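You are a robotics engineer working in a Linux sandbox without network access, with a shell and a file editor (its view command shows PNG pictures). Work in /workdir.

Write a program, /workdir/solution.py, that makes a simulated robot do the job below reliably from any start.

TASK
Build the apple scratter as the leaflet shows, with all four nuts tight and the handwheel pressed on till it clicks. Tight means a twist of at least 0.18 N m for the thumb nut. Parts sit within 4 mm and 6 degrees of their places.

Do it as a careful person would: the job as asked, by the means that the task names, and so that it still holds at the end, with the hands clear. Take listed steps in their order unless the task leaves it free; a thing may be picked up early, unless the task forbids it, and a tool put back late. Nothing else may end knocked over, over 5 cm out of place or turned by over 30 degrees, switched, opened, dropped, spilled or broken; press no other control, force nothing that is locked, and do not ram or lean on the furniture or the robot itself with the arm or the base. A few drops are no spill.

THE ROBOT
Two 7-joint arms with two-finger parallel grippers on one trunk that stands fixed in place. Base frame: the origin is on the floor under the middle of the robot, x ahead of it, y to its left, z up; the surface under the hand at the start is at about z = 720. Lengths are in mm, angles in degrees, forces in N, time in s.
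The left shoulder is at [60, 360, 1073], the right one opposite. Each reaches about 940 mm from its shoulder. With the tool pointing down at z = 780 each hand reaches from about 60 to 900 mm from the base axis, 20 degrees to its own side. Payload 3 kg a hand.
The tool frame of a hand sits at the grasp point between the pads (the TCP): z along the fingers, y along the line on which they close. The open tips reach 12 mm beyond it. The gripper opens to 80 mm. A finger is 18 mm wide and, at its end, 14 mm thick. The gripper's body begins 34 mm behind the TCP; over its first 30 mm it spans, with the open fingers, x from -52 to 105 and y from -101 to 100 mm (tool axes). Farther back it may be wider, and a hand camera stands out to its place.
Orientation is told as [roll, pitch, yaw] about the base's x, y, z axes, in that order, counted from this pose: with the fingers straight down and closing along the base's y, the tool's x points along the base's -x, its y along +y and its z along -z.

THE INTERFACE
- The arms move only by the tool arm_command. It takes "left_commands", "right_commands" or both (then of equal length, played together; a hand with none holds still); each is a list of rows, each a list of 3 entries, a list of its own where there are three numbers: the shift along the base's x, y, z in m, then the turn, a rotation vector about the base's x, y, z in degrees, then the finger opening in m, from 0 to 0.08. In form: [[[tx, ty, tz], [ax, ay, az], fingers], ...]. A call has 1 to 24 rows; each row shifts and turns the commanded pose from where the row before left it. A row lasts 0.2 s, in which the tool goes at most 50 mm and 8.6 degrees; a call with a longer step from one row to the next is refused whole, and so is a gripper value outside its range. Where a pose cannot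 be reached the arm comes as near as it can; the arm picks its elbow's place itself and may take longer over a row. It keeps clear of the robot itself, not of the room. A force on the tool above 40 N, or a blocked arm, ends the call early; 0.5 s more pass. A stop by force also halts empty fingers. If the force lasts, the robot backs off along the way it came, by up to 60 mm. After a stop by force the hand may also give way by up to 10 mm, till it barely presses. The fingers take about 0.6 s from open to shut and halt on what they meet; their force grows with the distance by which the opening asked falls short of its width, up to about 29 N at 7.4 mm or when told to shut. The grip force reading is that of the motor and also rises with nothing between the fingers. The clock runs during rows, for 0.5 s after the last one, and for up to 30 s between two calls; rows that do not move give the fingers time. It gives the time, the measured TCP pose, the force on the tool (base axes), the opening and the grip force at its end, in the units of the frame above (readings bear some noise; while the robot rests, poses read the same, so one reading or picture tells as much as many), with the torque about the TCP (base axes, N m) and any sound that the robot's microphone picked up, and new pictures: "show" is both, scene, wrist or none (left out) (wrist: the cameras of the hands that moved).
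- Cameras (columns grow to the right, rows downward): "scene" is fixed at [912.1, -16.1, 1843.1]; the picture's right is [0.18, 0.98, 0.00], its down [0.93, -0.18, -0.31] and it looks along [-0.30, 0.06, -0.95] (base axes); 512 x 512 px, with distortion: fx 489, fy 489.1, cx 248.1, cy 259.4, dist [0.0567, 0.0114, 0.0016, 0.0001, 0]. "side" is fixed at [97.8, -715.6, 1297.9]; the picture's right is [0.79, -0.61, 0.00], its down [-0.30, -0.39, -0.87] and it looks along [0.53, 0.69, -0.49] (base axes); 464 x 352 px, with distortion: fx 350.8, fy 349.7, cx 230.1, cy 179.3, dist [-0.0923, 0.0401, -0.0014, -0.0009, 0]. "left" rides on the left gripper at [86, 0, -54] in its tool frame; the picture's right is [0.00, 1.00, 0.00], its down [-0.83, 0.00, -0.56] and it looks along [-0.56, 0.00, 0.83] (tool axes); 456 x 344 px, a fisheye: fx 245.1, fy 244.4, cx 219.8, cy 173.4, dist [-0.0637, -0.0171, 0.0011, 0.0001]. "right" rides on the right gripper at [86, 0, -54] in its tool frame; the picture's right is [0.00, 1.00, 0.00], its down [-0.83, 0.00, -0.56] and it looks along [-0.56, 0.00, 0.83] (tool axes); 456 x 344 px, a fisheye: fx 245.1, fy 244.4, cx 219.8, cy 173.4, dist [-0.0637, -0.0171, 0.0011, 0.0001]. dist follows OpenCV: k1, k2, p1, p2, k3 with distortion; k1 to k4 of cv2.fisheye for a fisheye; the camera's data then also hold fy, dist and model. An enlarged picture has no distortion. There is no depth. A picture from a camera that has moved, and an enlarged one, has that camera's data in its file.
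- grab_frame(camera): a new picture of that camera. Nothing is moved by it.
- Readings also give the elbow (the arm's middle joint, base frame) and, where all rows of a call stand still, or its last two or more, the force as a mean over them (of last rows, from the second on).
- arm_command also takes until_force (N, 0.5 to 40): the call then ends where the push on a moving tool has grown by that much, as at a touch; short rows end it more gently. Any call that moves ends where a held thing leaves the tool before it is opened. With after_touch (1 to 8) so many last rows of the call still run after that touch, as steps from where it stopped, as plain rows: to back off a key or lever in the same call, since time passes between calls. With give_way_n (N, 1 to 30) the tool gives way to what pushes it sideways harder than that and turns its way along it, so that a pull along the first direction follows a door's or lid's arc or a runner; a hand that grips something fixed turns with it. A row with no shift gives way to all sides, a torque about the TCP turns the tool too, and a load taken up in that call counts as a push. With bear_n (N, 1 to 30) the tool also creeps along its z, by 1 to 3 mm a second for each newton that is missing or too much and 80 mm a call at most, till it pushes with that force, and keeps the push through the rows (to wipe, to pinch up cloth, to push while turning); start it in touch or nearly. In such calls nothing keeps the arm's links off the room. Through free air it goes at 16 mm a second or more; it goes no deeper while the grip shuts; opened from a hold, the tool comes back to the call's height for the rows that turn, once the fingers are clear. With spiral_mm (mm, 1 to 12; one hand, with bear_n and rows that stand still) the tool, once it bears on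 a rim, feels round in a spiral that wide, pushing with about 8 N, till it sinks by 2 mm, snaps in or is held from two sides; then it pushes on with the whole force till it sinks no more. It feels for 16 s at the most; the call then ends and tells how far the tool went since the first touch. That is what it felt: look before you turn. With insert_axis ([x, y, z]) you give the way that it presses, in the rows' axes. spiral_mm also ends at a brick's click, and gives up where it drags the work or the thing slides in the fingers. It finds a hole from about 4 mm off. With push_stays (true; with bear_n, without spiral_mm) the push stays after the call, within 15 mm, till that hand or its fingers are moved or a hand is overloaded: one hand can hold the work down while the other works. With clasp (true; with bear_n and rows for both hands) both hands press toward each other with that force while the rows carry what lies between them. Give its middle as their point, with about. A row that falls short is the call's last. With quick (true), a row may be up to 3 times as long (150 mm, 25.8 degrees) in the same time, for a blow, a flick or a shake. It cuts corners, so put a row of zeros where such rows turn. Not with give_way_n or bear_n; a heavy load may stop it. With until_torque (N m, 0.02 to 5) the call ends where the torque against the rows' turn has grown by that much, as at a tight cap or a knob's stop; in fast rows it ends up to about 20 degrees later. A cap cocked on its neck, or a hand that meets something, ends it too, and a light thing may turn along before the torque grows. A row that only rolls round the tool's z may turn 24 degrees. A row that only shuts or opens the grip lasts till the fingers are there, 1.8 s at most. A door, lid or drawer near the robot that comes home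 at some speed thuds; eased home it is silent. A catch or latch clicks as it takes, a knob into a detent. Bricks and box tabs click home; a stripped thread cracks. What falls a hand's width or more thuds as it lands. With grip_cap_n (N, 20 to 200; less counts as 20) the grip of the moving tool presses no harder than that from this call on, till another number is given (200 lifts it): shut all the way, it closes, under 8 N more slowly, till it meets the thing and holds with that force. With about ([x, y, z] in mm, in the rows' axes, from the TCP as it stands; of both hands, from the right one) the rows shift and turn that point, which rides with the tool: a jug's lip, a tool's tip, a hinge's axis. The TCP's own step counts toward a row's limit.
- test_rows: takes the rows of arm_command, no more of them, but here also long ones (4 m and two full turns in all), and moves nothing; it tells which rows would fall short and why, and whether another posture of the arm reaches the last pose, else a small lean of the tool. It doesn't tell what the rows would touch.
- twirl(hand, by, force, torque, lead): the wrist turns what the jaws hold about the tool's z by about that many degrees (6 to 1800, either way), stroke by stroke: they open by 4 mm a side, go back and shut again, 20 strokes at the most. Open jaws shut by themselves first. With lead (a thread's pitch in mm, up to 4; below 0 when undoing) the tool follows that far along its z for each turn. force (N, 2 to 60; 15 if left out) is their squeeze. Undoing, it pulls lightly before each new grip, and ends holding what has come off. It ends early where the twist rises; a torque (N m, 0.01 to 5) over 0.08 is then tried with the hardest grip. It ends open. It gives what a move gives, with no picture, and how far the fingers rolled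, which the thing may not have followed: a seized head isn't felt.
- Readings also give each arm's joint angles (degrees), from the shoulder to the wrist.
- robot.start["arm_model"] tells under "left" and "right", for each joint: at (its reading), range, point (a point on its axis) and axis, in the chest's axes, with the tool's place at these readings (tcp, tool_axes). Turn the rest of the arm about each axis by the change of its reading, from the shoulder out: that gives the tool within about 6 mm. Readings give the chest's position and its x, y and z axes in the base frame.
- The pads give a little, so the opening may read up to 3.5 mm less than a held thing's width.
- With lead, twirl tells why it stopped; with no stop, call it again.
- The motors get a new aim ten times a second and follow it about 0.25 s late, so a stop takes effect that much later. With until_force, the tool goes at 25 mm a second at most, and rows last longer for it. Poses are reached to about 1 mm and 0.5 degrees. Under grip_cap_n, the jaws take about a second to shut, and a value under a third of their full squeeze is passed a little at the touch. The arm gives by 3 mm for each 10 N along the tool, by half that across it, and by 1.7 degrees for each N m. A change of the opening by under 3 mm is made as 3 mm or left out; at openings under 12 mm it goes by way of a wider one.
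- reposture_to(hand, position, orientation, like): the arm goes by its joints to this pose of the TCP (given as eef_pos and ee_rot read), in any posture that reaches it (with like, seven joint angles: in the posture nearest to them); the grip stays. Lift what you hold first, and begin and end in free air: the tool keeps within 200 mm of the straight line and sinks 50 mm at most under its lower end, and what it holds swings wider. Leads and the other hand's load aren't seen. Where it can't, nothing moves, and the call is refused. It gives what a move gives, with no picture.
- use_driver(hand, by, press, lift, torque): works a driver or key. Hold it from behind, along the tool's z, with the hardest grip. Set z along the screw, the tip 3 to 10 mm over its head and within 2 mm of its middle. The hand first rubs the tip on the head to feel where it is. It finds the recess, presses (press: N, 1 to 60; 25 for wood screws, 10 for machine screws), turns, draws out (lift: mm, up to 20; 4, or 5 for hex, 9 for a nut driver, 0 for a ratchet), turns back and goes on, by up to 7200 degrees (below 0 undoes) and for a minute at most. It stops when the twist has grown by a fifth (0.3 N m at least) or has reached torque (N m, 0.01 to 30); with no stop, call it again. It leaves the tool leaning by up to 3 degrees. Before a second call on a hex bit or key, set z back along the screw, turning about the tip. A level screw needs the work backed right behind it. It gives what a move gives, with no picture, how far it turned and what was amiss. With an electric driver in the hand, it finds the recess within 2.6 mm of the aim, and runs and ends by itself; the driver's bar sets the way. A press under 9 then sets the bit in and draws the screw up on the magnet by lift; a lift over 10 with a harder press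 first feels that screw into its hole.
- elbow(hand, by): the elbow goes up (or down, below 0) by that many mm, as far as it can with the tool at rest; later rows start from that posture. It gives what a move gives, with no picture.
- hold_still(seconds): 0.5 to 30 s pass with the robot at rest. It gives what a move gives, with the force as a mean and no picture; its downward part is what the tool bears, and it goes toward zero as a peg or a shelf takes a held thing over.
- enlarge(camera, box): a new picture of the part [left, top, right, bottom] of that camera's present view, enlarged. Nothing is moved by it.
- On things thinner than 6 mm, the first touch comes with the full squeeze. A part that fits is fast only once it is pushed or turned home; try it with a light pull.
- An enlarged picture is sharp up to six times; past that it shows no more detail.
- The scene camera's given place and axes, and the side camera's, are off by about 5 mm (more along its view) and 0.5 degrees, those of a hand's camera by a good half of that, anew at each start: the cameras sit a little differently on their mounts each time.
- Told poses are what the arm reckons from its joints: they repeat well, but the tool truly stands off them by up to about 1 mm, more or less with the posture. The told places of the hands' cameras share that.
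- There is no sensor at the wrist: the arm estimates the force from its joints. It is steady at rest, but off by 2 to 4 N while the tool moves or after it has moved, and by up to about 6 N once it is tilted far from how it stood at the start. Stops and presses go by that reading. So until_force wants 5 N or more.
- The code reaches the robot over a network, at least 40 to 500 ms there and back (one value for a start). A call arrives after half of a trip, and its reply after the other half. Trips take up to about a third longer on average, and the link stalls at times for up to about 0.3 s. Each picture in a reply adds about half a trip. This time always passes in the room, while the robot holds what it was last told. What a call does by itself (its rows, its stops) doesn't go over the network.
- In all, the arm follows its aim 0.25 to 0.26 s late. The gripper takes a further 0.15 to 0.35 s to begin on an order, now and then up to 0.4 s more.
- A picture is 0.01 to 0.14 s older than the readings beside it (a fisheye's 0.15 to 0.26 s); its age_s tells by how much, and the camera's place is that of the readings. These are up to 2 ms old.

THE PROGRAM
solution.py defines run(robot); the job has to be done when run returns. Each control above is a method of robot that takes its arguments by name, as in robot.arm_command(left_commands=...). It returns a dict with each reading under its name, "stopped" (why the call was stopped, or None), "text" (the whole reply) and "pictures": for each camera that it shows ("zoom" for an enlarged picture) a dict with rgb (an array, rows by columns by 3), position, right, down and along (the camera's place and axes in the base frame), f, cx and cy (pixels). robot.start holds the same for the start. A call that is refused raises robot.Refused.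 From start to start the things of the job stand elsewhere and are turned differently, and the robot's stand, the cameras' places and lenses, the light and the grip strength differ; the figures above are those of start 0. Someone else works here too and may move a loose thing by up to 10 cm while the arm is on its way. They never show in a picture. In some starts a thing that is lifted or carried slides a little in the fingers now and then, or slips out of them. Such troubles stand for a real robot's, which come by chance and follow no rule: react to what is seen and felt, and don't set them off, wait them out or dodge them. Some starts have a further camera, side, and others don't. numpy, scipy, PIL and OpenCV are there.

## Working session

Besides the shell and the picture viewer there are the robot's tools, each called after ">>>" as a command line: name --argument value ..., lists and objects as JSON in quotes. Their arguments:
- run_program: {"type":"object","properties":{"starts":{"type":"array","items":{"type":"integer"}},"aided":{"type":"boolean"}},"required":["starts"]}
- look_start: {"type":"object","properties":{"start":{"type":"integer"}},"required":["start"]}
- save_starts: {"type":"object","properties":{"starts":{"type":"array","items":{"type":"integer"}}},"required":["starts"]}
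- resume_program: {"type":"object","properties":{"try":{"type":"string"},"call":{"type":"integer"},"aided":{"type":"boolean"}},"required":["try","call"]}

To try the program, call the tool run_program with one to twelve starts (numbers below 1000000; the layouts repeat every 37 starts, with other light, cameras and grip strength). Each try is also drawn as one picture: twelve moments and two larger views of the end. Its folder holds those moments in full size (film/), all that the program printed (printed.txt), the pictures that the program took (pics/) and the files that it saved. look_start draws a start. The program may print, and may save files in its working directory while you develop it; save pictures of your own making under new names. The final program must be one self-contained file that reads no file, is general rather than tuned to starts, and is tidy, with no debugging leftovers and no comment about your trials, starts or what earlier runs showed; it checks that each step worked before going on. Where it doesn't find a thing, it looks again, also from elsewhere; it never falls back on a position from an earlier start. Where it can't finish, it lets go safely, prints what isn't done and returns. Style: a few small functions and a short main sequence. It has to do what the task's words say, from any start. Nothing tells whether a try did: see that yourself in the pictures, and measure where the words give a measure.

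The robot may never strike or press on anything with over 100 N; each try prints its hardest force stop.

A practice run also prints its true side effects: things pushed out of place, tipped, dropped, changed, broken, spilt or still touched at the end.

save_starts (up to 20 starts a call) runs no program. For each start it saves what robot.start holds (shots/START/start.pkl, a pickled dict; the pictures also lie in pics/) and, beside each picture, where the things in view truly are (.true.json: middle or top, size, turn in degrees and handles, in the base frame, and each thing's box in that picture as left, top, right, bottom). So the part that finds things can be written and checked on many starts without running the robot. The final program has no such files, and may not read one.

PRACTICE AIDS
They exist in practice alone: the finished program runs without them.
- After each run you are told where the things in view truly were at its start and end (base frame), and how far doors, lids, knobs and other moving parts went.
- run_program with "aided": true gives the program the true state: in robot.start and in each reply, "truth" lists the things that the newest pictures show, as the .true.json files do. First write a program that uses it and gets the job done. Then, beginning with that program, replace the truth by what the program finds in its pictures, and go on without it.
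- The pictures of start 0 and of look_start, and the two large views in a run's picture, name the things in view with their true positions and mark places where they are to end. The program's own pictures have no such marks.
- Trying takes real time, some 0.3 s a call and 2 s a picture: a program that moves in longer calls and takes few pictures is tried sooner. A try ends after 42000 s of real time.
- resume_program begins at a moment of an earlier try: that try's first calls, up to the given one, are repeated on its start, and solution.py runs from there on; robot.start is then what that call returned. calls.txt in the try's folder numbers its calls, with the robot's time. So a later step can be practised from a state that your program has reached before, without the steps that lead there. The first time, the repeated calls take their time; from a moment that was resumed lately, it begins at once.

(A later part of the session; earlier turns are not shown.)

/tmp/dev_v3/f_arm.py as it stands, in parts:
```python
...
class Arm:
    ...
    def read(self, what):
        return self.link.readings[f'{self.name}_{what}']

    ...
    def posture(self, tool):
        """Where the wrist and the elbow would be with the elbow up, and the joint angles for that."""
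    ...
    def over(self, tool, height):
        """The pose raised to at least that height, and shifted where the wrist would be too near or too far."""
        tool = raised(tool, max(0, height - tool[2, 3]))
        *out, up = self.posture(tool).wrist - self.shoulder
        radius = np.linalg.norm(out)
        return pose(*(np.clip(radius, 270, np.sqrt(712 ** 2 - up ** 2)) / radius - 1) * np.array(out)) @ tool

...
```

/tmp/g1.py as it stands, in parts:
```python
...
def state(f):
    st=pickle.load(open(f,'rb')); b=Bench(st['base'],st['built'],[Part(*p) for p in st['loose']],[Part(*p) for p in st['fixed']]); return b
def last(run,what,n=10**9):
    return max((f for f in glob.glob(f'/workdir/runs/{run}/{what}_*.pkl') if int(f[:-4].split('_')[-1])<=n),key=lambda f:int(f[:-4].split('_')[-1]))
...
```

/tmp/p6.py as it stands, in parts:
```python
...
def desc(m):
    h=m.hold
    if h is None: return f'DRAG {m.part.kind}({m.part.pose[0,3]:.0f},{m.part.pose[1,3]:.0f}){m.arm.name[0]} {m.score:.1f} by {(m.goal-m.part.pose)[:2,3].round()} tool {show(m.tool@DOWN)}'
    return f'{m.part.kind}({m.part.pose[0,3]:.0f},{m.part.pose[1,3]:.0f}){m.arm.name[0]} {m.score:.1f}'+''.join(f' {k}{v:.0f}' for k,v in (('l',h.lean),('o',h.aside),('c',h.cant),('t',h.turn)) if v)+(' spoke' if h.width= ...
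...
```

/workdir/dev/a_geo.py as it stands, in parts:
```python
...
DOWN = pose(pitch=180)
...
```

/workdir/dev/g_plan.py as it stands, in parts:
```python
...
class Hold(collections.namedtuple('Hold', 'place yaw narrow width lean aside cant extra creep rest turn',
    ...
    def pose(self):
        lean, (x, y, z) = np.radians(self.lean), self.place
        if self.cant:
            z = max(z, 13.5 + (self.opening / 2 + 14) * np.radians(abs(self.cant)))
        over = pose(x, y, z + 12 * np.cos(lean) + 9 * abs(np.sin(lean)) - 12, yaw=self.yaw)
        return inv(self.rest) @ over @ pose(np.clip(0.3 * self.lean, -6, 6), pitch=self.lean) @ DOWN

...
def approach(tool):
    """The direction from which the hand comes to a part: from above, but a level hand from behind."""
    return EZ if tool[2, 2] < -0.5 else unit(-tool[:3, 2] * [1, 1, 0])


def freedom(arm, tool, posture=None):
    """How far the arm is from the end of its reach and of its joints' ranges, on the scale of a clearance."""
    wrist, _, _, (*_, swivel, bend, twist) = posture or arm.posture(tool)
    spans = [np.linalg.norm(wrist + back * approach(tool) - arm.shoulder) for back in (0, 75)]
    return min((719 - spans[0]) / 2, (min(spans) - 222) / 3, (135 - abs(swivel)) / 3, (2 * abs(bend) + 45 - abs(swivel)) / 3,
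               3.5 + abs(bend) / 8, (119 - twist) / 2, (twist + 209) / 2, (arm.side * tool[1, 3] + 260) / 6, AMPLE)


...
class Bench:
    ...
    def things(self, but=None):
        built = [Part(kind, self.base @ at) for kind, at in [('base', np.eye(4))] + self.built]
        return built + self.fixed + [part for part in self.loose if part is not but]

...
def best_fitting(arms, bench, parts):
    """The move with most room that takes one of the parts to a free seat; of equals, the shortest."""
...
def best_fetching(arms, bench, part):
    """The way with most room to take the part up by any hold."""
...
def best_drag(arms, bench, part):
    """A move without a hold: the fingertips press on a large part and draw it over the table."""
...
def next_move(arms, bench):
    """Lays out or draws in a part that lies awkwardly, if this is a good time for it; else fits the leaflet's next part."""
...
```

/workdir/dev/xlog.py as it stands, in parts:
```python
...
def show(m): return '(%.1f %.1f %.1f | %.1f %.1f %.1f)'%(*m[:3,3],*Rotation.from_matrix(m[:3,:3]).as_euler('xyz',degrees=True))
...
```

View /tmp/a.png

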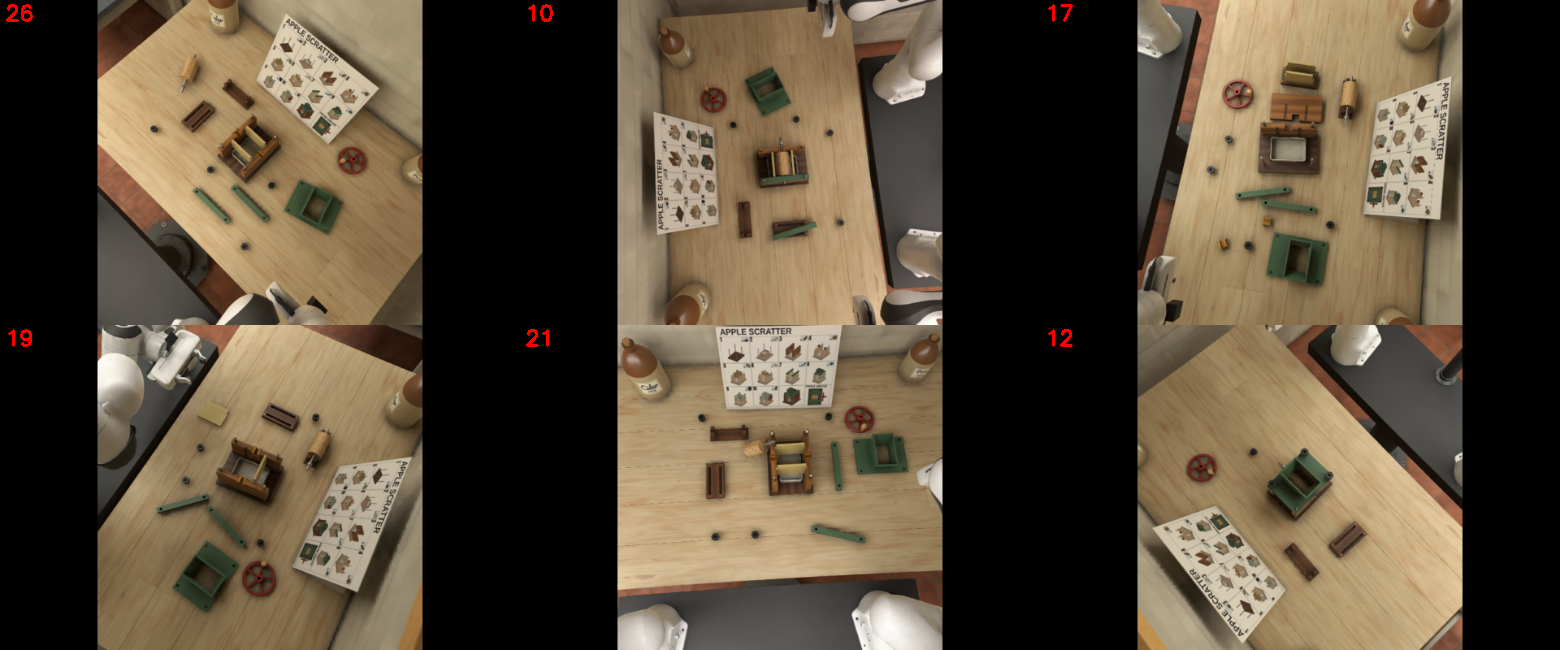

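```bash
cd /workdir && awk -F'[][ ]' '$2>=578 && $2<=616' runs/027_start19/log.txt | cut -c1-250; sed -n '605,616p' runs/027_start19/calls.txt | cut -c1-260; echo; grep -n "not on its rod" -B22 -A12 runs/027_start15/log.txt | cut -c1-230
```

```text
[578 1178s] BEST board (427.1 226.3 724.2 | 90.0 -0.0 -31.5) m=0.78/1.83
[578 1178s] FOUND [] built 6 base (562.5 54.6 718.6 | 0.0 0.0 -85.6) hopper(604,-336,174) drum(741,274,-91) rail(580,-156,73) wheel(768,-257,100) nut(717,-150,-0) nut(675,391,-0) nut(340,60,0) nut(361,-80,135) rail(400,-160,-45) board(427,226,-32) le
[578 1178s] STAGE board right score 4.3 from (427.1 226.3 724.2 | 90.0 -0.0 -31.5) tool (360.1 232.8 734.2 | 0.0 -0.0 -31.5) open 72 l0 o0 c0 t90 to (360.0 180.0 773.5 | -90.0 90.0 0.0)
[583 1196s]       drift 42 -> 1 z 935 [ 37. -22.   1. 147.   1.  55.  54.] [ 38. -11.   0. 154.   0.  37.  55.]
[587 1203s]    #81 sight [ 0.62  0.39 -0.38 -0.   -0.   -0.01] m=0.74/0.59
[595 1218s]    #82 feel gap 57.9 [-0.44 -0.34 -0.27 -0.11  0.6   0.14] m=0.88/0.23 [-0.44 -0.34 -0.27 -0.11  0.6   0.14] m=0.88/0.23
[603 1235s]    #83 feel gap 57.9 [-0.36  0.35  0.22 -0.16  3.47 -0.01] m=0.75/0.27 [-0.6   0.37  0.4  -0.17  3.31  0.01] m=0.75/0.26
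[609 1247s]    #84 sight [ 6.29 -5.93  0.    0.    0.    1.45] m=0.21/0.59
[609 1247s] TROUBLE in lay_down the board is not where it was
[611 1252s] TROUBLE in park the right hand falls short
[613 1254s] TROUBLE in park the right hand falls short
[615 1256s] TROUBLE in park the right hand falls short
605 1239.8 s arm_command
606 1242.3 s arm_command
607 1244.1 s arm_command
608 1246.6 s arm_command
609 1246.9 s enlarge
610 1250.9 s arm_command
611 1251.9 s arm_command
612 1252.9 s arm_command
613 1253.9 s arm_command
614 1254.9 s arm_command
615 1255.9 s arm_command
616 1256.9 s arm_command

295-[1245 2294s]    #165 feel gap 78.1 [-0.12 -0.09 -0.08 -0.05  0.09  0.  ] m=0.69/0.43 [-0.12 -0.09 -0.08 -0.05  0.09  0.  ] m=0.69/0.43
296-[1245 2294s]       off seat [ 0.2   0.61 15.74  0.22  0.08 -0.05] F [-1.4, 0.3, -2.1]
297-[1246 2296s]       arm_command in ['carry_out', 'insert'] STOP stopped in row 6 (right hand): the force on the tool changed by as much as was asked; the commanded pose now lies on the row's line, as far along as the tool go he
298-[1247 2296s]    #166 feel gap 78.1 [-0.05 -0.14 -0.23  0.03 -0.43  0.15] m=0.61/0.41 [-0.05 -0.14 -0.23  0.03 -0.43  0.15] m=0.61/0.41
299-[1247 2296s]       off seat [ 1.69  0.39  0.66 -0.31 -0.35 -0.21] F [-3.2, 0.7, 2.6]
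300-[1250 2300s]    #167 confirm [ 0.27 -0.34 -0.11 -0.    0.   -0.02] m=0.56/0.05 [ 0.23  1.   -0.11  0.01 -0.21 -0.14] m=0.72/0.46
301-[1250 2300s] FIT nut right score 9.5 from (796.2 -111.7 719.8 | -0.0 -0.0 0.0) tool (796.2 -111.7 741.8 | -0.0 -0.0 45.0) open 38 l0 o0 c0 t0 to (745.1 6.9 870.2 | 0.0 0.0 145.6)
302-[1253 2307s]    #168 sight [ 0.06  1.44  0.02  0.   -0.    0.  ] m=0.80/0.50
303-[1259 2316s]    #169 feel gap 24.9 [-0.42  0.48 -0.88  0.06  0.6   0.  ] m=0.92/0.33 [-0.19  0.48 -1.05  0.06  0.6   0.  ] m=0.92/0.33
304-[1264 2325s]    #170 feel gap 24.9 [-0.15 -0.1   0.07  0.07  0.06 -0.  ] m=0.94/0.33 [-0.15 -0.1   0.07  0.07  0.06 -0.  ] m=0.94/0.33
305-[1269 2334s]    #171 aim [-0.19 -0.16  0.11 -0.01  0.01 -0.03] m=0.72/0.13 [ 0.1  -0.17  0.09  0.    0.08 -0.  ] m=0.78/0.33
306-[1274 2343s]    #172 aim [ 0.15 -0.06  0.06 -0.01  0.01  0.  ] m=0.73/0.12 [ 0.14  0.07  0.2  -0.   -0.02  0.  ] m=0.88/0.33
307-[1279 2352s]    #173 aim [-0.04  0.21 -0.04 -0.01  0.02 -0.03] m=0.74/0.12 [ 0.   -0.06 -0.02  0.   -0.02 -0.  ] m=0.88/0.33
308-[1281 2356s]       arm_command in ['carry_out', 'insert'] STOP stopped in row 6 (right hand): the force on the tool changed by as much as was asked; the commanded pose now lies on the row's line, as far along as the tool go he
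309-[1281 2356s]       off seat [ 0.27  0.15 10.62  0.27 -0.09 -0.02] F [-1.0, 0.9, -0.9]
310-[1282 2370s]       BEAR [746.3, -0.0, 899.4] [1.5, 1.2, 0.8]
311-[1282 2370s]       arm_command in ['carry_out', 'insert'] STOP stopped in row 4 (right hand): it sank and bears again, or is held from two sides; the commanded pose is now the measured one heard None F [1.5, 1.2, 0.8] T [-0.14
312-[1283 2370s]    #174 feel gap 24.9 [ 0.06  0.31 -0.37 -0.02 -0.35  0.  ] m=0.94/0.33 [ 0.06  0.31 -0.37 -0.02 -0.35  0.  ] m=0.94/0.33
313-[1283 2370s]       off seat [-5.73  5.63  7.8  -0.01 -0.04 -0.13] F [1.5, 1.2, 0.8]
314-[1285 2372s] TIGHTEN [60. 80.] [(45, -45), (45, -45)]
315-[1290 2384s]    #175 nut_height [-1.1  -0.16 -0.07 -0.   -0.    0.02] m=0.29/0.02
316-[1290 2384s]    #176 nut_height [ 0.11 -0.08 -0.33  0.    0.    0.  ] m=0.25/0.49
317:[1290 2384s] TROUBLE in nut_height the nut is not on its rod
318-[1315 2422s]    #177 survey [ 0.8   0.    0.62  0.   -0.   -0.11] m=0.63/1.20
319-[1315 2422s] GUESSES nut 0.51(209,-390,0,90) 0.50(206,-390,0,180) 0.49(233,-117,0,180) 0.47(236,-114,0,90) 0.44(212,-390,0,0) 0.44(227,117,0,180)
320-[1323 2438s]       drift -54 -> -1 z 1010 [-42. -32.  -1. 155.  -0.  58. -82.] [-43. -29.   0. 157.  -0.  52. -83.]
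321-[1327 2442s] BEST nut (190.0 -395.5 732.9 | -178.5 -90.0 0.0) m=0.23/1.58
322-[1334 2462s]       drift -40 -> -30 z 1009 [  96.  -36.  -30.  154.  -20.   60. -209.] [  65.  -29.    0.  157.   -0.   52. -225.]
323-[1344 2478s] BEST nut (228.3 -116.4 732.9 | -112.8 -90.0 0.0) m=0.21/1.34
324-[1351 2505s]       drift -29 -> -29 z 1010 [  95.  -33.  -29.  157.  -19.   54. -208.] [  66.  -30.    0.  158.   -0.   52. -223.]
325-[1363 2523s] BEST nut (232.6 124.3 732.8 | 89.1 -90.0 0.0) m=0.16/1.65
326-[1385 2568s]    #178 survey [-0.03  0.37 -0.09  0.   -0.   -0.  ] m=0.64/2.00
327-[1385 2568s] GUESSES nut 0.35(920,-678,0,90) 0.34(899,-678,0,90) 0.34(923,-678,0,180) 0.33(899,-678,0,180) 0.30(899,-678,0,0) 0.30(923,-678,0,0)
328-[1400 2597s] BEST nut (920.2 -668.8 732.8 | 87.9 -90.0 0.0) m=0.24/1.61
329-[1408 2624s]       drift -29 -> -29 z 1009 [  95.  -33.  -29.  157.  -19.   54. -208.] [  67.  -29.    0.  157.   -1.   52. -223.]
```

```bash
cd /workdir && grep -n "falls short" -B6 runs/027_start15/log.txt | sed -n 1,24p | cut -c1-200; echo; grep -n "falls short" -B8 runs/027_start26/log.txt | sed -n 1,12p | cut -c1-220; cat > /tmp/d3.py <<'E'
exec(open('/tmp/p6.py').read()); exec(open('/tmp/g1.py').read())
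b=state(last('027_start19','state',578))
part=[p for p in b.loose if p.kind=='board'][0]
m=next_move(arms,b); print(desc(m)); a=m.arm
t=m.goal@m.hold.pose; print(show(t@DOWN),t[:3,2],t[:3,0]); print(a.posture(t), freedom(a,t))
t=pose(*70*approach(t))@t; print(a.posture(t),freedom(a,t))
t2=a.over(t,1010); print(show(t2@DOWN),a.posture(t2))
E
python3 /tmp/d3.py
```

```text
332-[1440 2687s] BEST nut (231.8 -121.9 742.0 | 180.0 0.0 168.0) m=0.15/1.66
333-[1440 2687s] FOUND ['nut'] built 11 base (672.8 65.9 720.9 | 0.0 0.0 -94.6) nut(729,-134,-0) nut(441,141,0) nut(340,80,-0) wheel(442,-441,135) leaflet(951,177,-3) rack(649,310,-0) rack(649,350,0) 
334-[1440 2687s] FIT nut right score 8.5 from (728.9 -134.5 719.8 | -0.0 -0.0 -0.0) tool (728.9 -134.5 741.8 | -0.0 0.0 60.0) open 38 l0 o0 c0 t0 to (747.8 -0.3 870.9 | 0.0 0.0 145.4)
335-[1445 2705s]    #179 sight [-0.07  1.39  0.04  0.   -0.    0.  ] m=0.84/0.50
336-[1451 2714s]    #180 feel gap 25.8 [ 0.43 -0.13 -0.35  0.01 -0.13 -0.  ] m=0.91/0.33 [ 0.43 -0.13 -0.35  0.01 -0.13 -0.  ] m=0.91/0.33
337-[1456 2724s]    #181 feel gap 25.8 [ 0.19 -0.03 -0.18 -0.01 -0.03 -0.  ] m=0.96/0.33 [ 0.19 -0.03 -0.18 -0.01 -0.03 -0.  ] m=0.96/0.33
338:[1460 2732s] TROUBLE in carry_out the right hand falls short
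--
352-[1605 3022s] BEST nut (617.2 -701.2 732.8 | -112.9 -90.0 0.0) m=0.22/1.51
353-[1605 3022s] FOUND ['nut'] built 11 base (673.1 65.6 720.9 | 0.0 0.0 -94.6) nut(441,141,0) nut(340,80,-0) wheel(442,-441,135) nut(730,-133,60) leaflet(951,177,-3) rack(649,310,-0) rack(649,350,0) 
354-[1605 3022s] FIT nut right score 8.5 from (729.5 -132.6 719.9 | -0.0 -0.0 60.0) tool (729.5 -132.6 741.9 | -0.0 -0.0 60.0) open 38 l0 o0 c0 t0 to (748.0 -0.6 870.9 | 0.0 0.0 145.4)
355-[1609 3040s]    #186 sight [ 0.2  -0.17  0.01 -0.   -0.   -0.  ] m=0.85/0.50
356-[1615 3049s]    #187 feel gap 24.9 [ 0.4   0.8  -0.42 -0.   -0.13  0.  ] m=0.92/0.33 [ 0.4   0.8  -0.42 -0.   -0.13  0.  ] m=0.92/0.33
357-[1620 3058s]    #188 feel gap 24.9 [-0.09 -0.21 -0.08  0.01  0.11 -0.  ] m=0.94/0.33 [-0.09 -0.21 -0.08  0.01  0.11 -0.  ] m=0.94/0.33
358:[1624 3067s] TROUBLE in carry_out the right hand falls short
--
373-[1768 3349s] BEST nut (878.8 -697.9 732.8 | -66.3 -90.0 0.0) m=0.23/1.30
374-[1768 3349s] FOUND ['nut'] built 11 base (672.9 65.9 721.1 | 0.0 0.0 -94.5) nut(441,141,0) nut(340,80,-0) wheel(442,-441,135) nut(730,-132,60) leaflet(951,177,-3) rack(649,310,-0) rack(649,350,0) 
375-[1768 3349s] FIT nut right score 8.5 from (729.6 -131.6 719.9 | 0.0 0.0 60.0) tool (729.6 -131.6 741.9 | 0.0 0.0 60.0) open 38 l0 o0 c0 t0 to (748.0 -0.2 871.1 | 0.0 0.0 145.5)
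376-[1772 3367s]    #193 sight [-0.2  -0.17 -0.01 -0.   -0.    0.  ] m=0.86/0.50
377-[1780 3381s]    #194 feel gap 24.9 [ 0.35  0.22 -1.03 -0.01 -0.11  0.  ] m=0.91/0.33 [-0.1   0.22 -0.72 -0.01 -0.13  0.  ] m=0.91/0.33
378-[1785 3389s]    #195 feel gap 24.9 [ 0.16 -0.12  0.23 -0.    0.09 -0.  ] m=0.94/0.33 [ 0.16 -0.12  0.23 -0.    0.09 -0.  ] m=0.94/0.33
379:[1789 3398s] TROUBLE in carry_out the right hand falls short
--

124-[545 1209s] GUESSES board 0.84(575,138,0,90) 0.59(725,-60,120,90) 0.58(554,141,0,90) 0.56(596,138,0,90) 0.56(725,-42,120,0) 0.49(725,-54,120,0)
125-[550 1228s]       drift 47 -> 2 z 1010 [ 29.   6.   2. 116.  -0.  58. 101.] [ 31.   8.   0. 118.   0.  54. 101.]
126-[557 1239s] BEST board (579.0 177.8 723.7 | 90.0 -0.0 -7.7) m=0.73/2.09
127-[557 1239s] FOUND [] built 6 base (684.3 -37.4 718.8 | 0.0 0.0 -91.4) hopper(693,-376,14) rail(529,-183,178) wheel(941,-370,144) nut(522,25,0) rail(421,-79,-0) nut(640,-200,45) nut(485,320,180) nut(398,-279,45) drum(
128-[557 1239s] STAGE board right score 8.0 from (579.0 177.8 723.7 | 90.0 -0.0 -7.7) tool (515.1 156.7 733.7 | -0.0 -0.0 -7.7) open 72 l0 o0 c0 t90 to (331.7 91.7 773.5 | -45.0 90.0 0.0)
129-[563 1258s]       drift 39 -> 1 z 920 [ 31. -10.   1. 134.   0.  56.  36.] [ 32.   2.   0. 141.  -0.  37.  36.]
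130-[566 1263s]    #81 sight [-1.63  0.93 -0.3   0.   -0.   -0.04] m=0.74/0.59
131-[575 1280s]    #82 feel gap 57.8 [-2.38  0.03  0.97  0.02 -0.7   0.4 ] m=0.75/0.24 [-0.32 -0.21 -0.73 -0.02  0.59  0.27] m=0.80/0.25
132:[580 1292s] TROUBLE in travel the right hand falls short
board(427,226)r 4.3 t90
(350.0 209.5 834.0 | -180.00 90.00 0.00) [ 1. -0. -0.] [ 0. -0.  1.]
Posture(wrist=array([143.  , 170.97, 913.12]), elbow=array([ 105.1 ,  -71.46, 1220.1 ]), inward=array([-0.  , -0.9 , -0.44]), joints=array([ 81.12,  48.67,   0.  , 104.78, -97.98,  86.04, -25.96])) 8.416666666666666
Posture(wrist=array([ 73.  , 171.66, 913.45]), elbow=array([  67.1 ,  -69.77, 1223.49]), inward=array([-0.  , -0.9 , -0.43]), joints=array([ 88.6 ,  48.  ,   0.  , 106.16, -91.26,  89.39, -25.47])) 8.416666666666666
(280.0 209.5 1010.0 | -180.00 90.00 0.00) Posture(wrist=array([  73.  ,  154.41, 1078.62]), elbow=array([  65.26, -151.68, 1325.  ]), inward=array([-0.  , -0.78, -0.63]), joints=array([ 88.55,  24.99,   0.  , 115.91, -91.13,  89.09, -38.76]))<sys>:0: UserWarning: Gimbal lock detected. Setting third angle to zero since it is not possible to uniquely determine all angles.
```

```bash
cd /workdir && grep -E "SLIP drum|BEST drum" runs/027_start*/log.txt | cut -c9-150; cat > /tmp/d4.py <<'E'
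exec(open('/tmp/p6.py').read()); exec(open('/tmp/g1.py').read())
import warnings; warnings.simplefilter('ignore')
for run,kind in ((26,'drum'),(21,'drum'),(10,'rail'),(17,'cheek'),(12,'nut')):
    b=state(last(f'027_start{run}','state'))
    for p in b.loose:
        if p.kind==kind:
            print(run,kind,show(p.pose),'fit %.1f'%best_fitting(arms,b,[p]).score,'fetch %.1f'%best_fetching(arms,b,p).score,'drag %.1f'%best_drag(arms,b,p).score, [(q.kind,q.pose[:2,3].round()) for q in b.things(p) if np.linalg.norm((q.pose-p.pose)[:2,3])<200])
E
python3 /tmp/d4.py
```

```text
_start1/log.txt:[625 1174s] SLIP drum 14 (684.4 158.8 902.9 | -13.0 -1.7 -86.5)
_start1/log.txt:[666 1236s] BEST drum (659.1 160.9 747.9 | -0.0 0.0 91.0) m=0.64/1.76
_start1/log.txt:[712 1335s] BEST drum (658.7 160.8 747.7 | 0.0 0.0 90.9) m=0.64/1.78
_start1/log.txt:[760 1426s] BEST drum (658.5 161.7 747.5 | -0.0 -0.0 -89.0) m=0.78/1.86
_start14/log.txt:[685 1268s] SLIP drum 14 (752.5 195.6 911.1 | -1.0 -0.8 -89.4)
_start14/log.txt:[726 1328s] BEST drum (736.4 162.2 747.9 | 0.0 0.0 88.7) m=0.62/1.81
_start14/log.txt:[772 1432s] BEST drum (736.3 163.0 748.1 | -0.0 -0.0 -91.3) m=0.77/1.89
_start15/log.txt:[921 1744s] SLIP drum 3 (842.1 275.1 827.3 | 10.2 -2.5 -90.4)
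_start15/log.txt:[964 1809s] BEST drum (840.2 278.4 758.0 | -0.0 -0.0 -89.9) m=0.74/1.53
_start2/log.txt:[419 808s] SLIP drum 12 (697.2 185.5 904.1 | -4.2 -0.7 -90.7)
_start2/log.txt:[460 874s] BEST drum (684.7 173.8 748.2 | 0.0 -0.0 -90.9) m=0.77/1.86
_start2/log.txt:[517 1005s] BEST drum (691.1 73.3 748.9 | 170.9 -0.2 -92.6) m=0.75/1.89
_start2/log.txt:[570 1122s] BEST drum (704.3 55.7 749.1 | 4.2 -0.1 -114.3) m=0.74/1.89
_start2/log.txt:[637 1258s] BEST drum (356.0 264.0 747.7 | 0.0 0.0 90.3) m=0.74/1.79
_start21/log.txt:[540 958s] SLIP drum 15 (666.3 47.4 919.4 | 0.1 -0.1 -90.0)
_start21/log.txt:[583 1021s] BEST drum (652.4 19.1 782.3 | -109.5 -50.8 -105.1) m=0.64/1.54
_start26/log.txt:[300 670s] SLIP drum 16 (789.0 371.2 772.5 | 1.7 3.3 -149.0)
_start26/log.txt:[342 747s] BEST drum (776.0 402.0 747.3 | 144.8 0.6 -153.1) m=0.73/1.65
_start9/log.txt:[992 2033s] SLIP drum 14 (696.5 241.7 923.1 | -20.0 -1.8 -90.1)
_start9/log.txt:[1035 2097s] BEST drum (716.6 215.1 747.8 | 0.0 -0.0 -9.7) m=0.76/1.68
_start9/log.txt:[1098 2243s] BEST drum (712.2 214.5 747.5 | -0.0 -0.0 -13.0) m=0.79/1.67
_start9/log.txt:[1150 2358s] BEST drum (692.5 225.3 747.5 | 0.0 -0.0 6.1) m=0.76/1.64
26 drum (776.0 402.0 747.3 | 144.78 0.58 -153.12) fit -330.6 fetch -inf drag -inf [('rack', array([651., 249.]))]
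21 drum (652.4 19.1 782.3 | -109.53 -50.84 -105.14) fit -39.5 fetch -inf drag -inf [('base', array([ 586., -100.])), ('dish', array([ 586., -100.])), ('cheek', array([586., -40.])), ('cheek', array([ 586., -160.])), ('bush', array([586., -40.])), ('bush', array([ 586., -160.])), ('board', array([ 624., -100.])), ('board', array([ 548., -100.])), ('rack', array([551., 160.])), ('cradle', array([741., 125.]))]
10 rail (539.6 15.2 875.1 | 179.42 64.86 -89.88) fit -19.6 fetch -inf drag -inf [('base', array([562., -34.])), ('dish', array([562., -34.])), ('cheek', array([562.,  26.])), ('cheek', array([562., -94.])), ('bush', array([562., -94.])), ('bush', array([562.,  26.])), ('board', array([600., -34.])), ('board', array([524., -34.])), ('drum', array([562., -34.])), ('rail', array([562.,  26.])), ('rack', array([551., 210.]))]
17 cheek (601.6 208.9 729.6 | 94.22 -90.00 0.00) fit -379.7 fetch -21.3 drag -inf [('cheek', array([594.,  51.])), ('rack', array([599., 260.])), ('rack', array([600., 300.])), ('cradle', array([790., 224.])), ('board', array([599., 260.])), ('board', array([600., 300.])), ('drum', array([790., 224.]))]
12 nut (662.1 -278.8 729.2 | -61.75 21.23 99.21) fit -26.9 fetch -inf drag -inf [('cheek', array([ 613., -104.])), ('bush', array([ 613., -104.])), ('rail', array([ 613., -104.])), ('nut', array([693., -98.]))]
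```

```bash
cd /workdir && for s in 14 15 12 17 10; do grep -A7 "DRAG" runs/027_start$s/log.txt | grep -E "DRAG|BEAR|sight|BEST|STOP" | cut -c1-175 | sed 's/the force on the tool changed by as much as was asked.*/touch/'; echo; done; grep -E "SLIP drum" -A40 runs/027_start2/log.txt | grep -E "STAGE|FIT|BEST|TROUBLE|sight" | cut -c1-200 | head -16
```

```text
[165 324s] DRAG wheel right score 3.0 from (943.0 -251.7 720.4 | 0.0 -0.0 -84.2) tool (895.7 -249.3 745.8 | 0.0 30.0 165.0) to (868.0 -251.7 720.4 | 0.0 -0.0 -84.2)
[172 341s]    #18 sight [-0.97  1.08  0.79  0.   -0.   -0.05] m=0.77/0.54
[174 347s]       arm_command in ['drag'] STOP stopped in row 10 (right hand): the force on the tool passed its limit at 40 N (the readings are from after the stop); the comman
[175 350s]       BEAR [827.4, -248.4, 747.6] [1.8, 1.8, 10.0]
[178 354s]    #19 sight [ 5.33  2.94 -0.04  0.   -0.    2.75] m=0.22/0.53

[233 444s] DRAG wheel right score 2.8 from (946.6 -246.0 720.2 | -0.0 0.0 150.8) tool (905.6 -274.0 748.6 | 0.0 30.0 180.0) to (868.8 -323.8 720.2 | -0.0 0.0 150.8)
[239 464s]    #18 sight [-0.37  0.23  0.2   0.    0.    0.43] m=0.78/0.57
[241 470s]       arm_command in ['drag'] STOP stopped in row 12 (right hand): touch
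[242 475s]       BEAR [838.0, -350.1, 746.5] [8.0, 2.2, 13.0]
[245 478s]    #19 sight [ 5.21  2.02 -0.03 -0.    0.    0.4 ] m=0.27/0.59
[779 1436s] DRAG board left score 5.2 from (648.7 319.2 750.4 | -106.3 -2.4 171.8) tool (646.6 278.5 756.5 | 0.0 30.0 75.0) to (595.7 266.1 750.4 | -106.3 -2.4 171.8)
[784 1470s]    #100 sight [ 0.22 -0.26 -0.35 -0.    0.   -0.07] m=0.77/0.38
[786 1476s]       arm_command in ['drag'] STOP stopped in row 10 (left hand): touch
[787 1479s]       BEAR [592.0, 216.5, 743.2] [0.7, 1.7, -0.3]
[789 1482s]    #101 sight [-5.09  6.01 -0.    0.   -0.    4.52] m=0.04/0.51

[491 956s] DRAG board right score 5.7 from (630.2 104.7 724.5 | 90.0 0.0 -131.6) tool (604.2 133.7 740.0 | 0.0 -0.0 135.0) to (520.2 104.7 724.5 | 90.0 0.0 -131.6)
[498 993s]    #67 sight [-1.2   0.72 -0.14  0.   -0.    0.25] m=0.83/0.61
[500 999s]       arm_command in ['drag'] STOP stopped in row 11 (right hand): touch
[501 1004s]       BEAR [495.2, 134.9, 740.6] [1.8, 0.0, 7.7]
[504 1008s]    #68 sight [1.71 0.72 0.13 0.   0.   0.46] m=0.80/0.61
[511 1024s]    #69 sight [ 1.26 -0.19  0.02  0.    0.   -0.08] m=0.86/0.35

[342 677s] DRAG cheek left score 5.6 from (583.0 156.8 729.9 | 96.8 -90.0 0.0) tool (595.2 159.7 753.3 | -0.0 15.0 -75.0) to (583.0 201.8 729.9 | 96.8 -90.0 0.0)
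[350 723s]    #38 sight [-3.53  5.81  0.   -0.    0.    0.25] m=0.40/0.33
[387 787s] BEST cheek (584.2 160.5 730.1 | -0.2 77.5 -82.9) m=0.85/1.23
[387 787s] DRAG cheek right score 4.7 from (584.2 160.5 730.1 | -0.2 77.5 -82.9) tool (574.1 125.9 763.7 | -0.0 30.0 105.0) to (561.7 199.5 730.1 | -0.2 77.5 -82.9)
[394 835s]    #40 sight [ 0.04 -0.67 -0.36 -0.   -0.    0.27] m=0.71/0.44
[396 841s]       arm_command in ['drag'] STOP stopped in row 10 (right hand): touch
[397 844s]       BEAR [556.2, 155.8, 755.2] [-0.5, -3.7, 11.1]
[400 848s]    #41 sight [ 7.72  5.98 -0.18  0.   -0.   -2.49] m=0.36/0.46
[439 927s] DRAG cheek left score 5.8 from (574.0 181.8 729.7 | 177.9 -89.4 -83.6) tool (631.3 186.7 752.1 | 0.0 15.0 -45.0) to (605.8 213.6 729.7 | 177.9 -89.4 -83.6)
[444 968s]    #43 sight [ 0.43  0.18 -0.11 -0.   -0.   -0.25] m=0.87/0.35
[446 973s]       arm_command in ['drag'] STOP stopped in row 9 (left hand): touch
[447 976s]       BEAR [664.4, 218.9, 753.5] [-3.7, -2.2, 7.5]
[449 978s]    #44 sight [-4.76 -4.92 -0.38  0.   -0.    0.13] m=0.88/0.37

[768 1623s] DRAG rail left score 5.6 from (541.4 240.7 747.4 | 4.3 86.5 -66.8) tool (549.3 225.6 764.4 | 0.0 15.0 -45.0) to (486.4 336.0 747.4 | 4.3 86.5 -66.8)
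[772 1640s]    #110 sight [ 0.8  -0.63 -0.04  0.    0.   -0.1 ] m=0.82/0.51
[774 1646s]       arm_command in ['drag'] STOP stopped in row 7 (left hand): touch
[775 1652s]       BEAR [490.7, 324.5, 744.9] [0.4, -0.9, -0.5]
[777 1654s]    #111 sight [ 6.31  1.65  0.    0.   -0.    2.89] m=0.04/0.61

[420 809s] TROUBLE in carry_out harness slip
[460 874s] BEST drum (684.7 173.8 748.2 | 0.0 -0.0 -90.9) m=0.77/1.86
[471 910s]    #76 sight [-0.06  0.5   0.1   0.   -0.    0.31] m=0.77/0.46
[476 923s]    #77 sight [ 3.38  3.81 -0.03 -0.   -0.    1.78] m=0.42/0.47
[476 923s] TROUBLE in drag the drum is not where it was
[517 1005s] BEST drum (691.1 73.3 748.9 | 170.9 -0.2 -92.6) m=0.75/1.89
[524 1040s]    #79 sight [ 0.85 -0.03 -0.24 -0.    0.    0.04] m=0.80/0.46
[529 1052s]    #80 sight [-1.39  1.21 -0.01 -0.    0.    2.11] m=0.24/0.29
[529 1052s] TROUBLE in drag the drum is not where it was
[570 1122s] BEST drum (704.3 55.7 749.1 | 4.2 -0.1 -114.3) m=0.74/1.89
[570 1122s] STAGE drum left score 6.1 from (704.3 55.7 749.1 | 4.2 -0.1 -114.3) tool (706.3 61.4 756.4 | -4.4 20.0 64.2) open 72 l20 o0 c0 t0 to (340.0 264.0 747.0 | 0.0 0.0 90.0)
[576 1147s]    #82 sight [-0.46  0.36 -0.3  -0.    0.    0.15] m=0.66/0.52
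[594 1182s]    #85 sight [-2.15 -0.99  0.01 -0.   -0.   -0.59] m=0.21/0.52
[594 1182s] TROUBLE in lay_down the drum is not where it was
[637 1258s] BEST drum (356.0 264.0 747.7 | 0.0 0.0 90.3) m=0.74/1.79
[637 1258s] FIT drum left score 4.3 from (356.0 264.0 747.7 | 0.0 0.0 90.3) tool (355.4 367.0 747.7 | 20.0 0.0 90.3) open 30 l0 o0 c0 t0 to (517.8 21.4 832.5 | -20.0 0.0 -95.3)
```

```bash
cd /workdir && grep -E "STAGE nut|FIT nut|BEST|TROUBLE|GUESSES|limit" runs/027_start9/log.txt | awk -F'[][ ]' '$2>=1400 && $2<=2130' | cut -c1-200 | tail -32; grep -h "limit" runs/027_start{9,15}/log.txt | cut -c1-100
```

```text
[1525 3034s] GUESSES nut 0.84(719,-132,0,90) 0.77(719,-132,0,0) 0.77(719,-132,0,180) 0.36(818,-630,0,90) 0.35(815,-630,0,180) 0.33(839,-633,0,90)
[1536 3052s] BEST nut (719.5 -131.5 720.9 | 0.0 0.0 -0.0) m=0.79/1.44
[1536 3052s] FIT nut right score 8.4 from (719.5 -131.5 720.9 | 0.0 0.0 -0.0) tool (719.5 -131.5 742.9 | 0.0 -0.0 30.0) open 38 l0 o0 c0 t0 to (655.5 51.9 870.4 | 0.0 0.0 148.3)
[1600 3256s] FIT nut right score 5.6 from (360.5 59.8 719.9 | 0.0 -0.0 -90.0) tool (360.5 59.8 741.9 | -0.0 0.0 75.0) open 38 l0 o0 c0 t0 to (494.7 56.6 868.8 | 0.0 0.0 27.9)
[1669 3465s] FIT nut left score 3.6 from (792.3 147.1 720.5 | -0.0 -0.0 -0.0) tool (792.3 147.1 742.5 | -0.0 -0.0 45.0) open 38 l0 o0 c0 t0 to (657.1 169.6 870.3 | 0.0 0.0 -153.1)
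[1733 3677s] FIT nut left score 7.5 from (804.4 173.2 719.8 | -0.0 -0.0 -0.0) tool (804.4 173.2 741.8 | 0.0 -0.0 -15.0) open 38 l0 o0 c0 t0 to (499.0 177.1 868.5 | 0.0 0.0 -33.2)
[1737 3684s] TROUBLE in pick the nut is not where it was
[1762 3720s] GUESSES nut 0.38(821,-630,0,90) 0.36(821,-630,0,180) 0.33(818,-630,0,0) 0.31(842,-633,0,90) 0.29(881,-672,0,90) 0.29(785,-627,0,180)
[1776 3744s] BEST nut (826.1 -620.7 732.8 | 91.6 -90.0 0.0) m=0.20/1.65
[1791 3780s] BEST nut (894.0 -675.4 732.8 | -64.9 -90.0 0.0) m=0.19/1.26
[1806 3812s] BEST nut (786.5 -623.3 742.0 | 180.0 0.0 -132.0) m=0.14/1.88
[1831 3868s] GUESSES nut 0.37(821,-630,0,90) 0.34(821,-630,0,180) 0.32(818,-630,0,0) 0.29(881,-672,0,90) 0.29(842,-633,0,90) 0.28(707,-627,0,180)
[1845 3898s] BEST nut (824.2 -622.1 732.9 | 91.1 -90.0 0.0) m=0.19/1.65
[1860 3932s] BEST nut (893.5 -676.4 732.8 | -65.1 -90.0 0.0) m=0.19/1.25
[1876 3966s] BEST nut (708.2 -626.5 742.0 | -180.0 0.0 -57.3) m=0.10/1.89
[1876 3966s] TROUBLE in next_move no way to take a nut to its place
[1900 4023s] GUESSES nut 0.37(707,-630,0,90) 0.36(710,-630,0,180) 0.34(392,-630,0,90) 0.34(689,132,0,180) 0.33(395,-630,0,180) 0.33(707,-630,0,0)
[1912 4047s] BEST nut (705.5 -621.9 732.9 | 95.2 -90.0 0.0) m=0.13/1.81
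[1927 4082s] BEST nut (387.1 -638.1 720.0 | 0.0 0.0 -0.0) m=0.12/1.45
[1942 4119s] BEST nut (679.9 151.7 751.6 | -180.0 -0.0 148.0) m=0.19/0.58
[1964 4161s] GUESSES nut 0.46(899,-684,0,90) 0.45(899,-687,0,180) 0.41(725,-666,0,90) 0.41(896,-684,0,0) 0.37(722,-669,0,180) 0.37(725,-663,0,0)
[1977 4189s] BEST nut (902.5 -688.2 732.9 | -66.2 -90.0 0.0) m=0.17/1.51
[1992 4223s] BEST nut (761.6 -661.6 732.8 | 31.3 -90.0 0.0) m=0.16/1.14
[2006 4259s] BEST nut (831.8 -636.9 742.0 | 180.0 0.0 57.3) m=0.15/1.62
[2006 4259s] TROUBLE in next_move no way to take a nut to its place
[2030 4308s] GUESSES nut 0.46(896,-684,0,90) 0.45(524,-633,0,180) 0.44(653,33,120,90) 0.43(650,33,120,0) 0.42(533,-633,0,90) 0.42(896,-687,0,180)
[2043 4332s] BEST nut (905.3 -687.5 732.9 | -66.9 -90.0 0.0) m=0.16/1.51
[2057 4367s] BEST nut (538.7 -635.7 732.8 | 22.9 -90.0 0.0) m=0.14/1.50
[2072 4404s] BEST nut (653.4 50.4 870.0 | 0.4 -0.1 15.9) m=0.85/1.27
[2096 4454s] GUESSES nut 0.31(905,-630,0,90) 0.30(902,-630,0,180) 0.29(527,-630,0,90) 0.29(827,-633,0,90) 0.29(530,-630,0,180) 0.28(800,-630,0,180)
[2109 4480s] BEST nut (902.9 -640.0 732.8 | -150.3 -90.0 0.0) m=0.18/1.33
[2123 4513s] BEST nut (532.2 -629.1 732.8 | 46.4 -90.0 0.0) m=0.13/1.51
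[1058 2168s]       arm_command in ['drag'] STOP stopped in row 7 (left hand): the force on the tool 
[1974 3782s]       arm_command in ['aim', 'settle'] STOP stopped in row 2 (right hand): the force on
```

```bash
cd /workdir && grep -E "FOUND" runs/027_start9/log.txt | sed -E 's/base \([^)]*\)//; s/(leaflet|rack|cradle|cheek|bush|board|dish)\([^)]*\)//g' | cut -c1-220 | awk '!s[substr($0,index($0,"]"))]++' | head -20; python3 - <<'E'
import cv2,glob,numpy as np
im=cv2.imread('runs/027_start9/film.png'); cv2.imwrite('/tmp/a.png',im[600:])
E
```

```text
[56 89s] FOUND [] built 0  hopper(659,-365,89)      drum(741,324,-91) rail(686,-31,75) rail(470,-190,17) wheel(864,-230,-132)   nut(556,-23,-0) nut(804,173,-0) nut(543,-94,0) nut(720,-123,0)    
[137 264s] FOUND [] built 0  hopper(659,-365,89)      drum(741,324,-91) rail(686,-31,75) rail(470,-190,17)   nut(804,173,-0) nut(543,-94,0) nut(720,-123,0) nut(360,60,-90) wheel(542,-122,-26)    
[278 572s] FOUND ['nut'] built 0  hopper(659,-365,89)      drum(741,324,-91) rail(686,-31,75) rail(470,-190,17)   nut(804,173,-0) nut(720,-123,0) nut(360,60,-90) wheel(542,-122,-26)    
[570 1172s] FOUND ['nut'] built 3  hopper(659,-365,89)   drum(741,324,-91) rail(686,-31,75) rail(470,-190,17)  nut(804,173,-0) nut(720,-123,0) nut(360,60,-90) wheel(542,-122,-26)     
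[905 1870s] FOUND ['nut'] built 5  hopper(659,-365,89)  drum(741,324,-91) rail(686,-31,75) rail(470,-190,17) nut(804,173,-0) nut(720,-123,0) nut(360,60,-90) wheel(542,-122,-26)     
[1049 2138s] FOUND [] built 7  hopper(659,-365,89) rail(686,-31,75) rail(470,-190,17) nut(804,173,-0) nut(720,-123,0) nut(360,60,-90) wheel(542,-122,-26) drum(717,215,-10) nut(792,147,-0)    
[1098 2243s] FOUND [] built 7  hopper(659,-365,89) rail(686,-31,75) rail(470,-190,17) nut(804,173,-0) nut(720,-123,0) nut(360,60,-90) wheel(542,-122,-26) nut(792,147,-0) drum(712,214,-13)    
[1150 2358s] FOUND [] built 7  hopper(659,-365,89) rail(686,-31,75) rail(470,-190,17) nut(804,173,-0) nut(720,-123,0) nut(360,60,-90) wheel(542,-122,-26) nut(792,147,-0) drum(693,225,6)    
[1301 2646s] FOUND [] built 9  hopper(659,-365,89) nut(804,173,-0) nut(720,-123,0) nut(360,60,-90) wheel(542,-122,-26) nut(792,147,-0) rail(426,-144,27)    
[1405 2828s] FOUND [] built 10  nut(804,173,-0) nut(720,-123,0) nut(360,60,-90) wheel(542,-122,-26) nut(792,147,-0) hopper(678,-268,92)    
[1461 2932s] FOUND [] built 10  nut(804,173,-0) nut(720,-123,0) nut(360,60,-90) wheel(542,-122,-26) nut(792,147,-0) hopper(709,-57,-91)    
[1536 3052s] FOUND [] built 11  nut(804,173,-0) nut(360,60,-90) wheel(542,-122,-26) nut(792,147,-0) nut(720,-132,-0)    
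[1876 3966s] FOUND ['nut'] built 14  wheel(542,-122,-26)    
```

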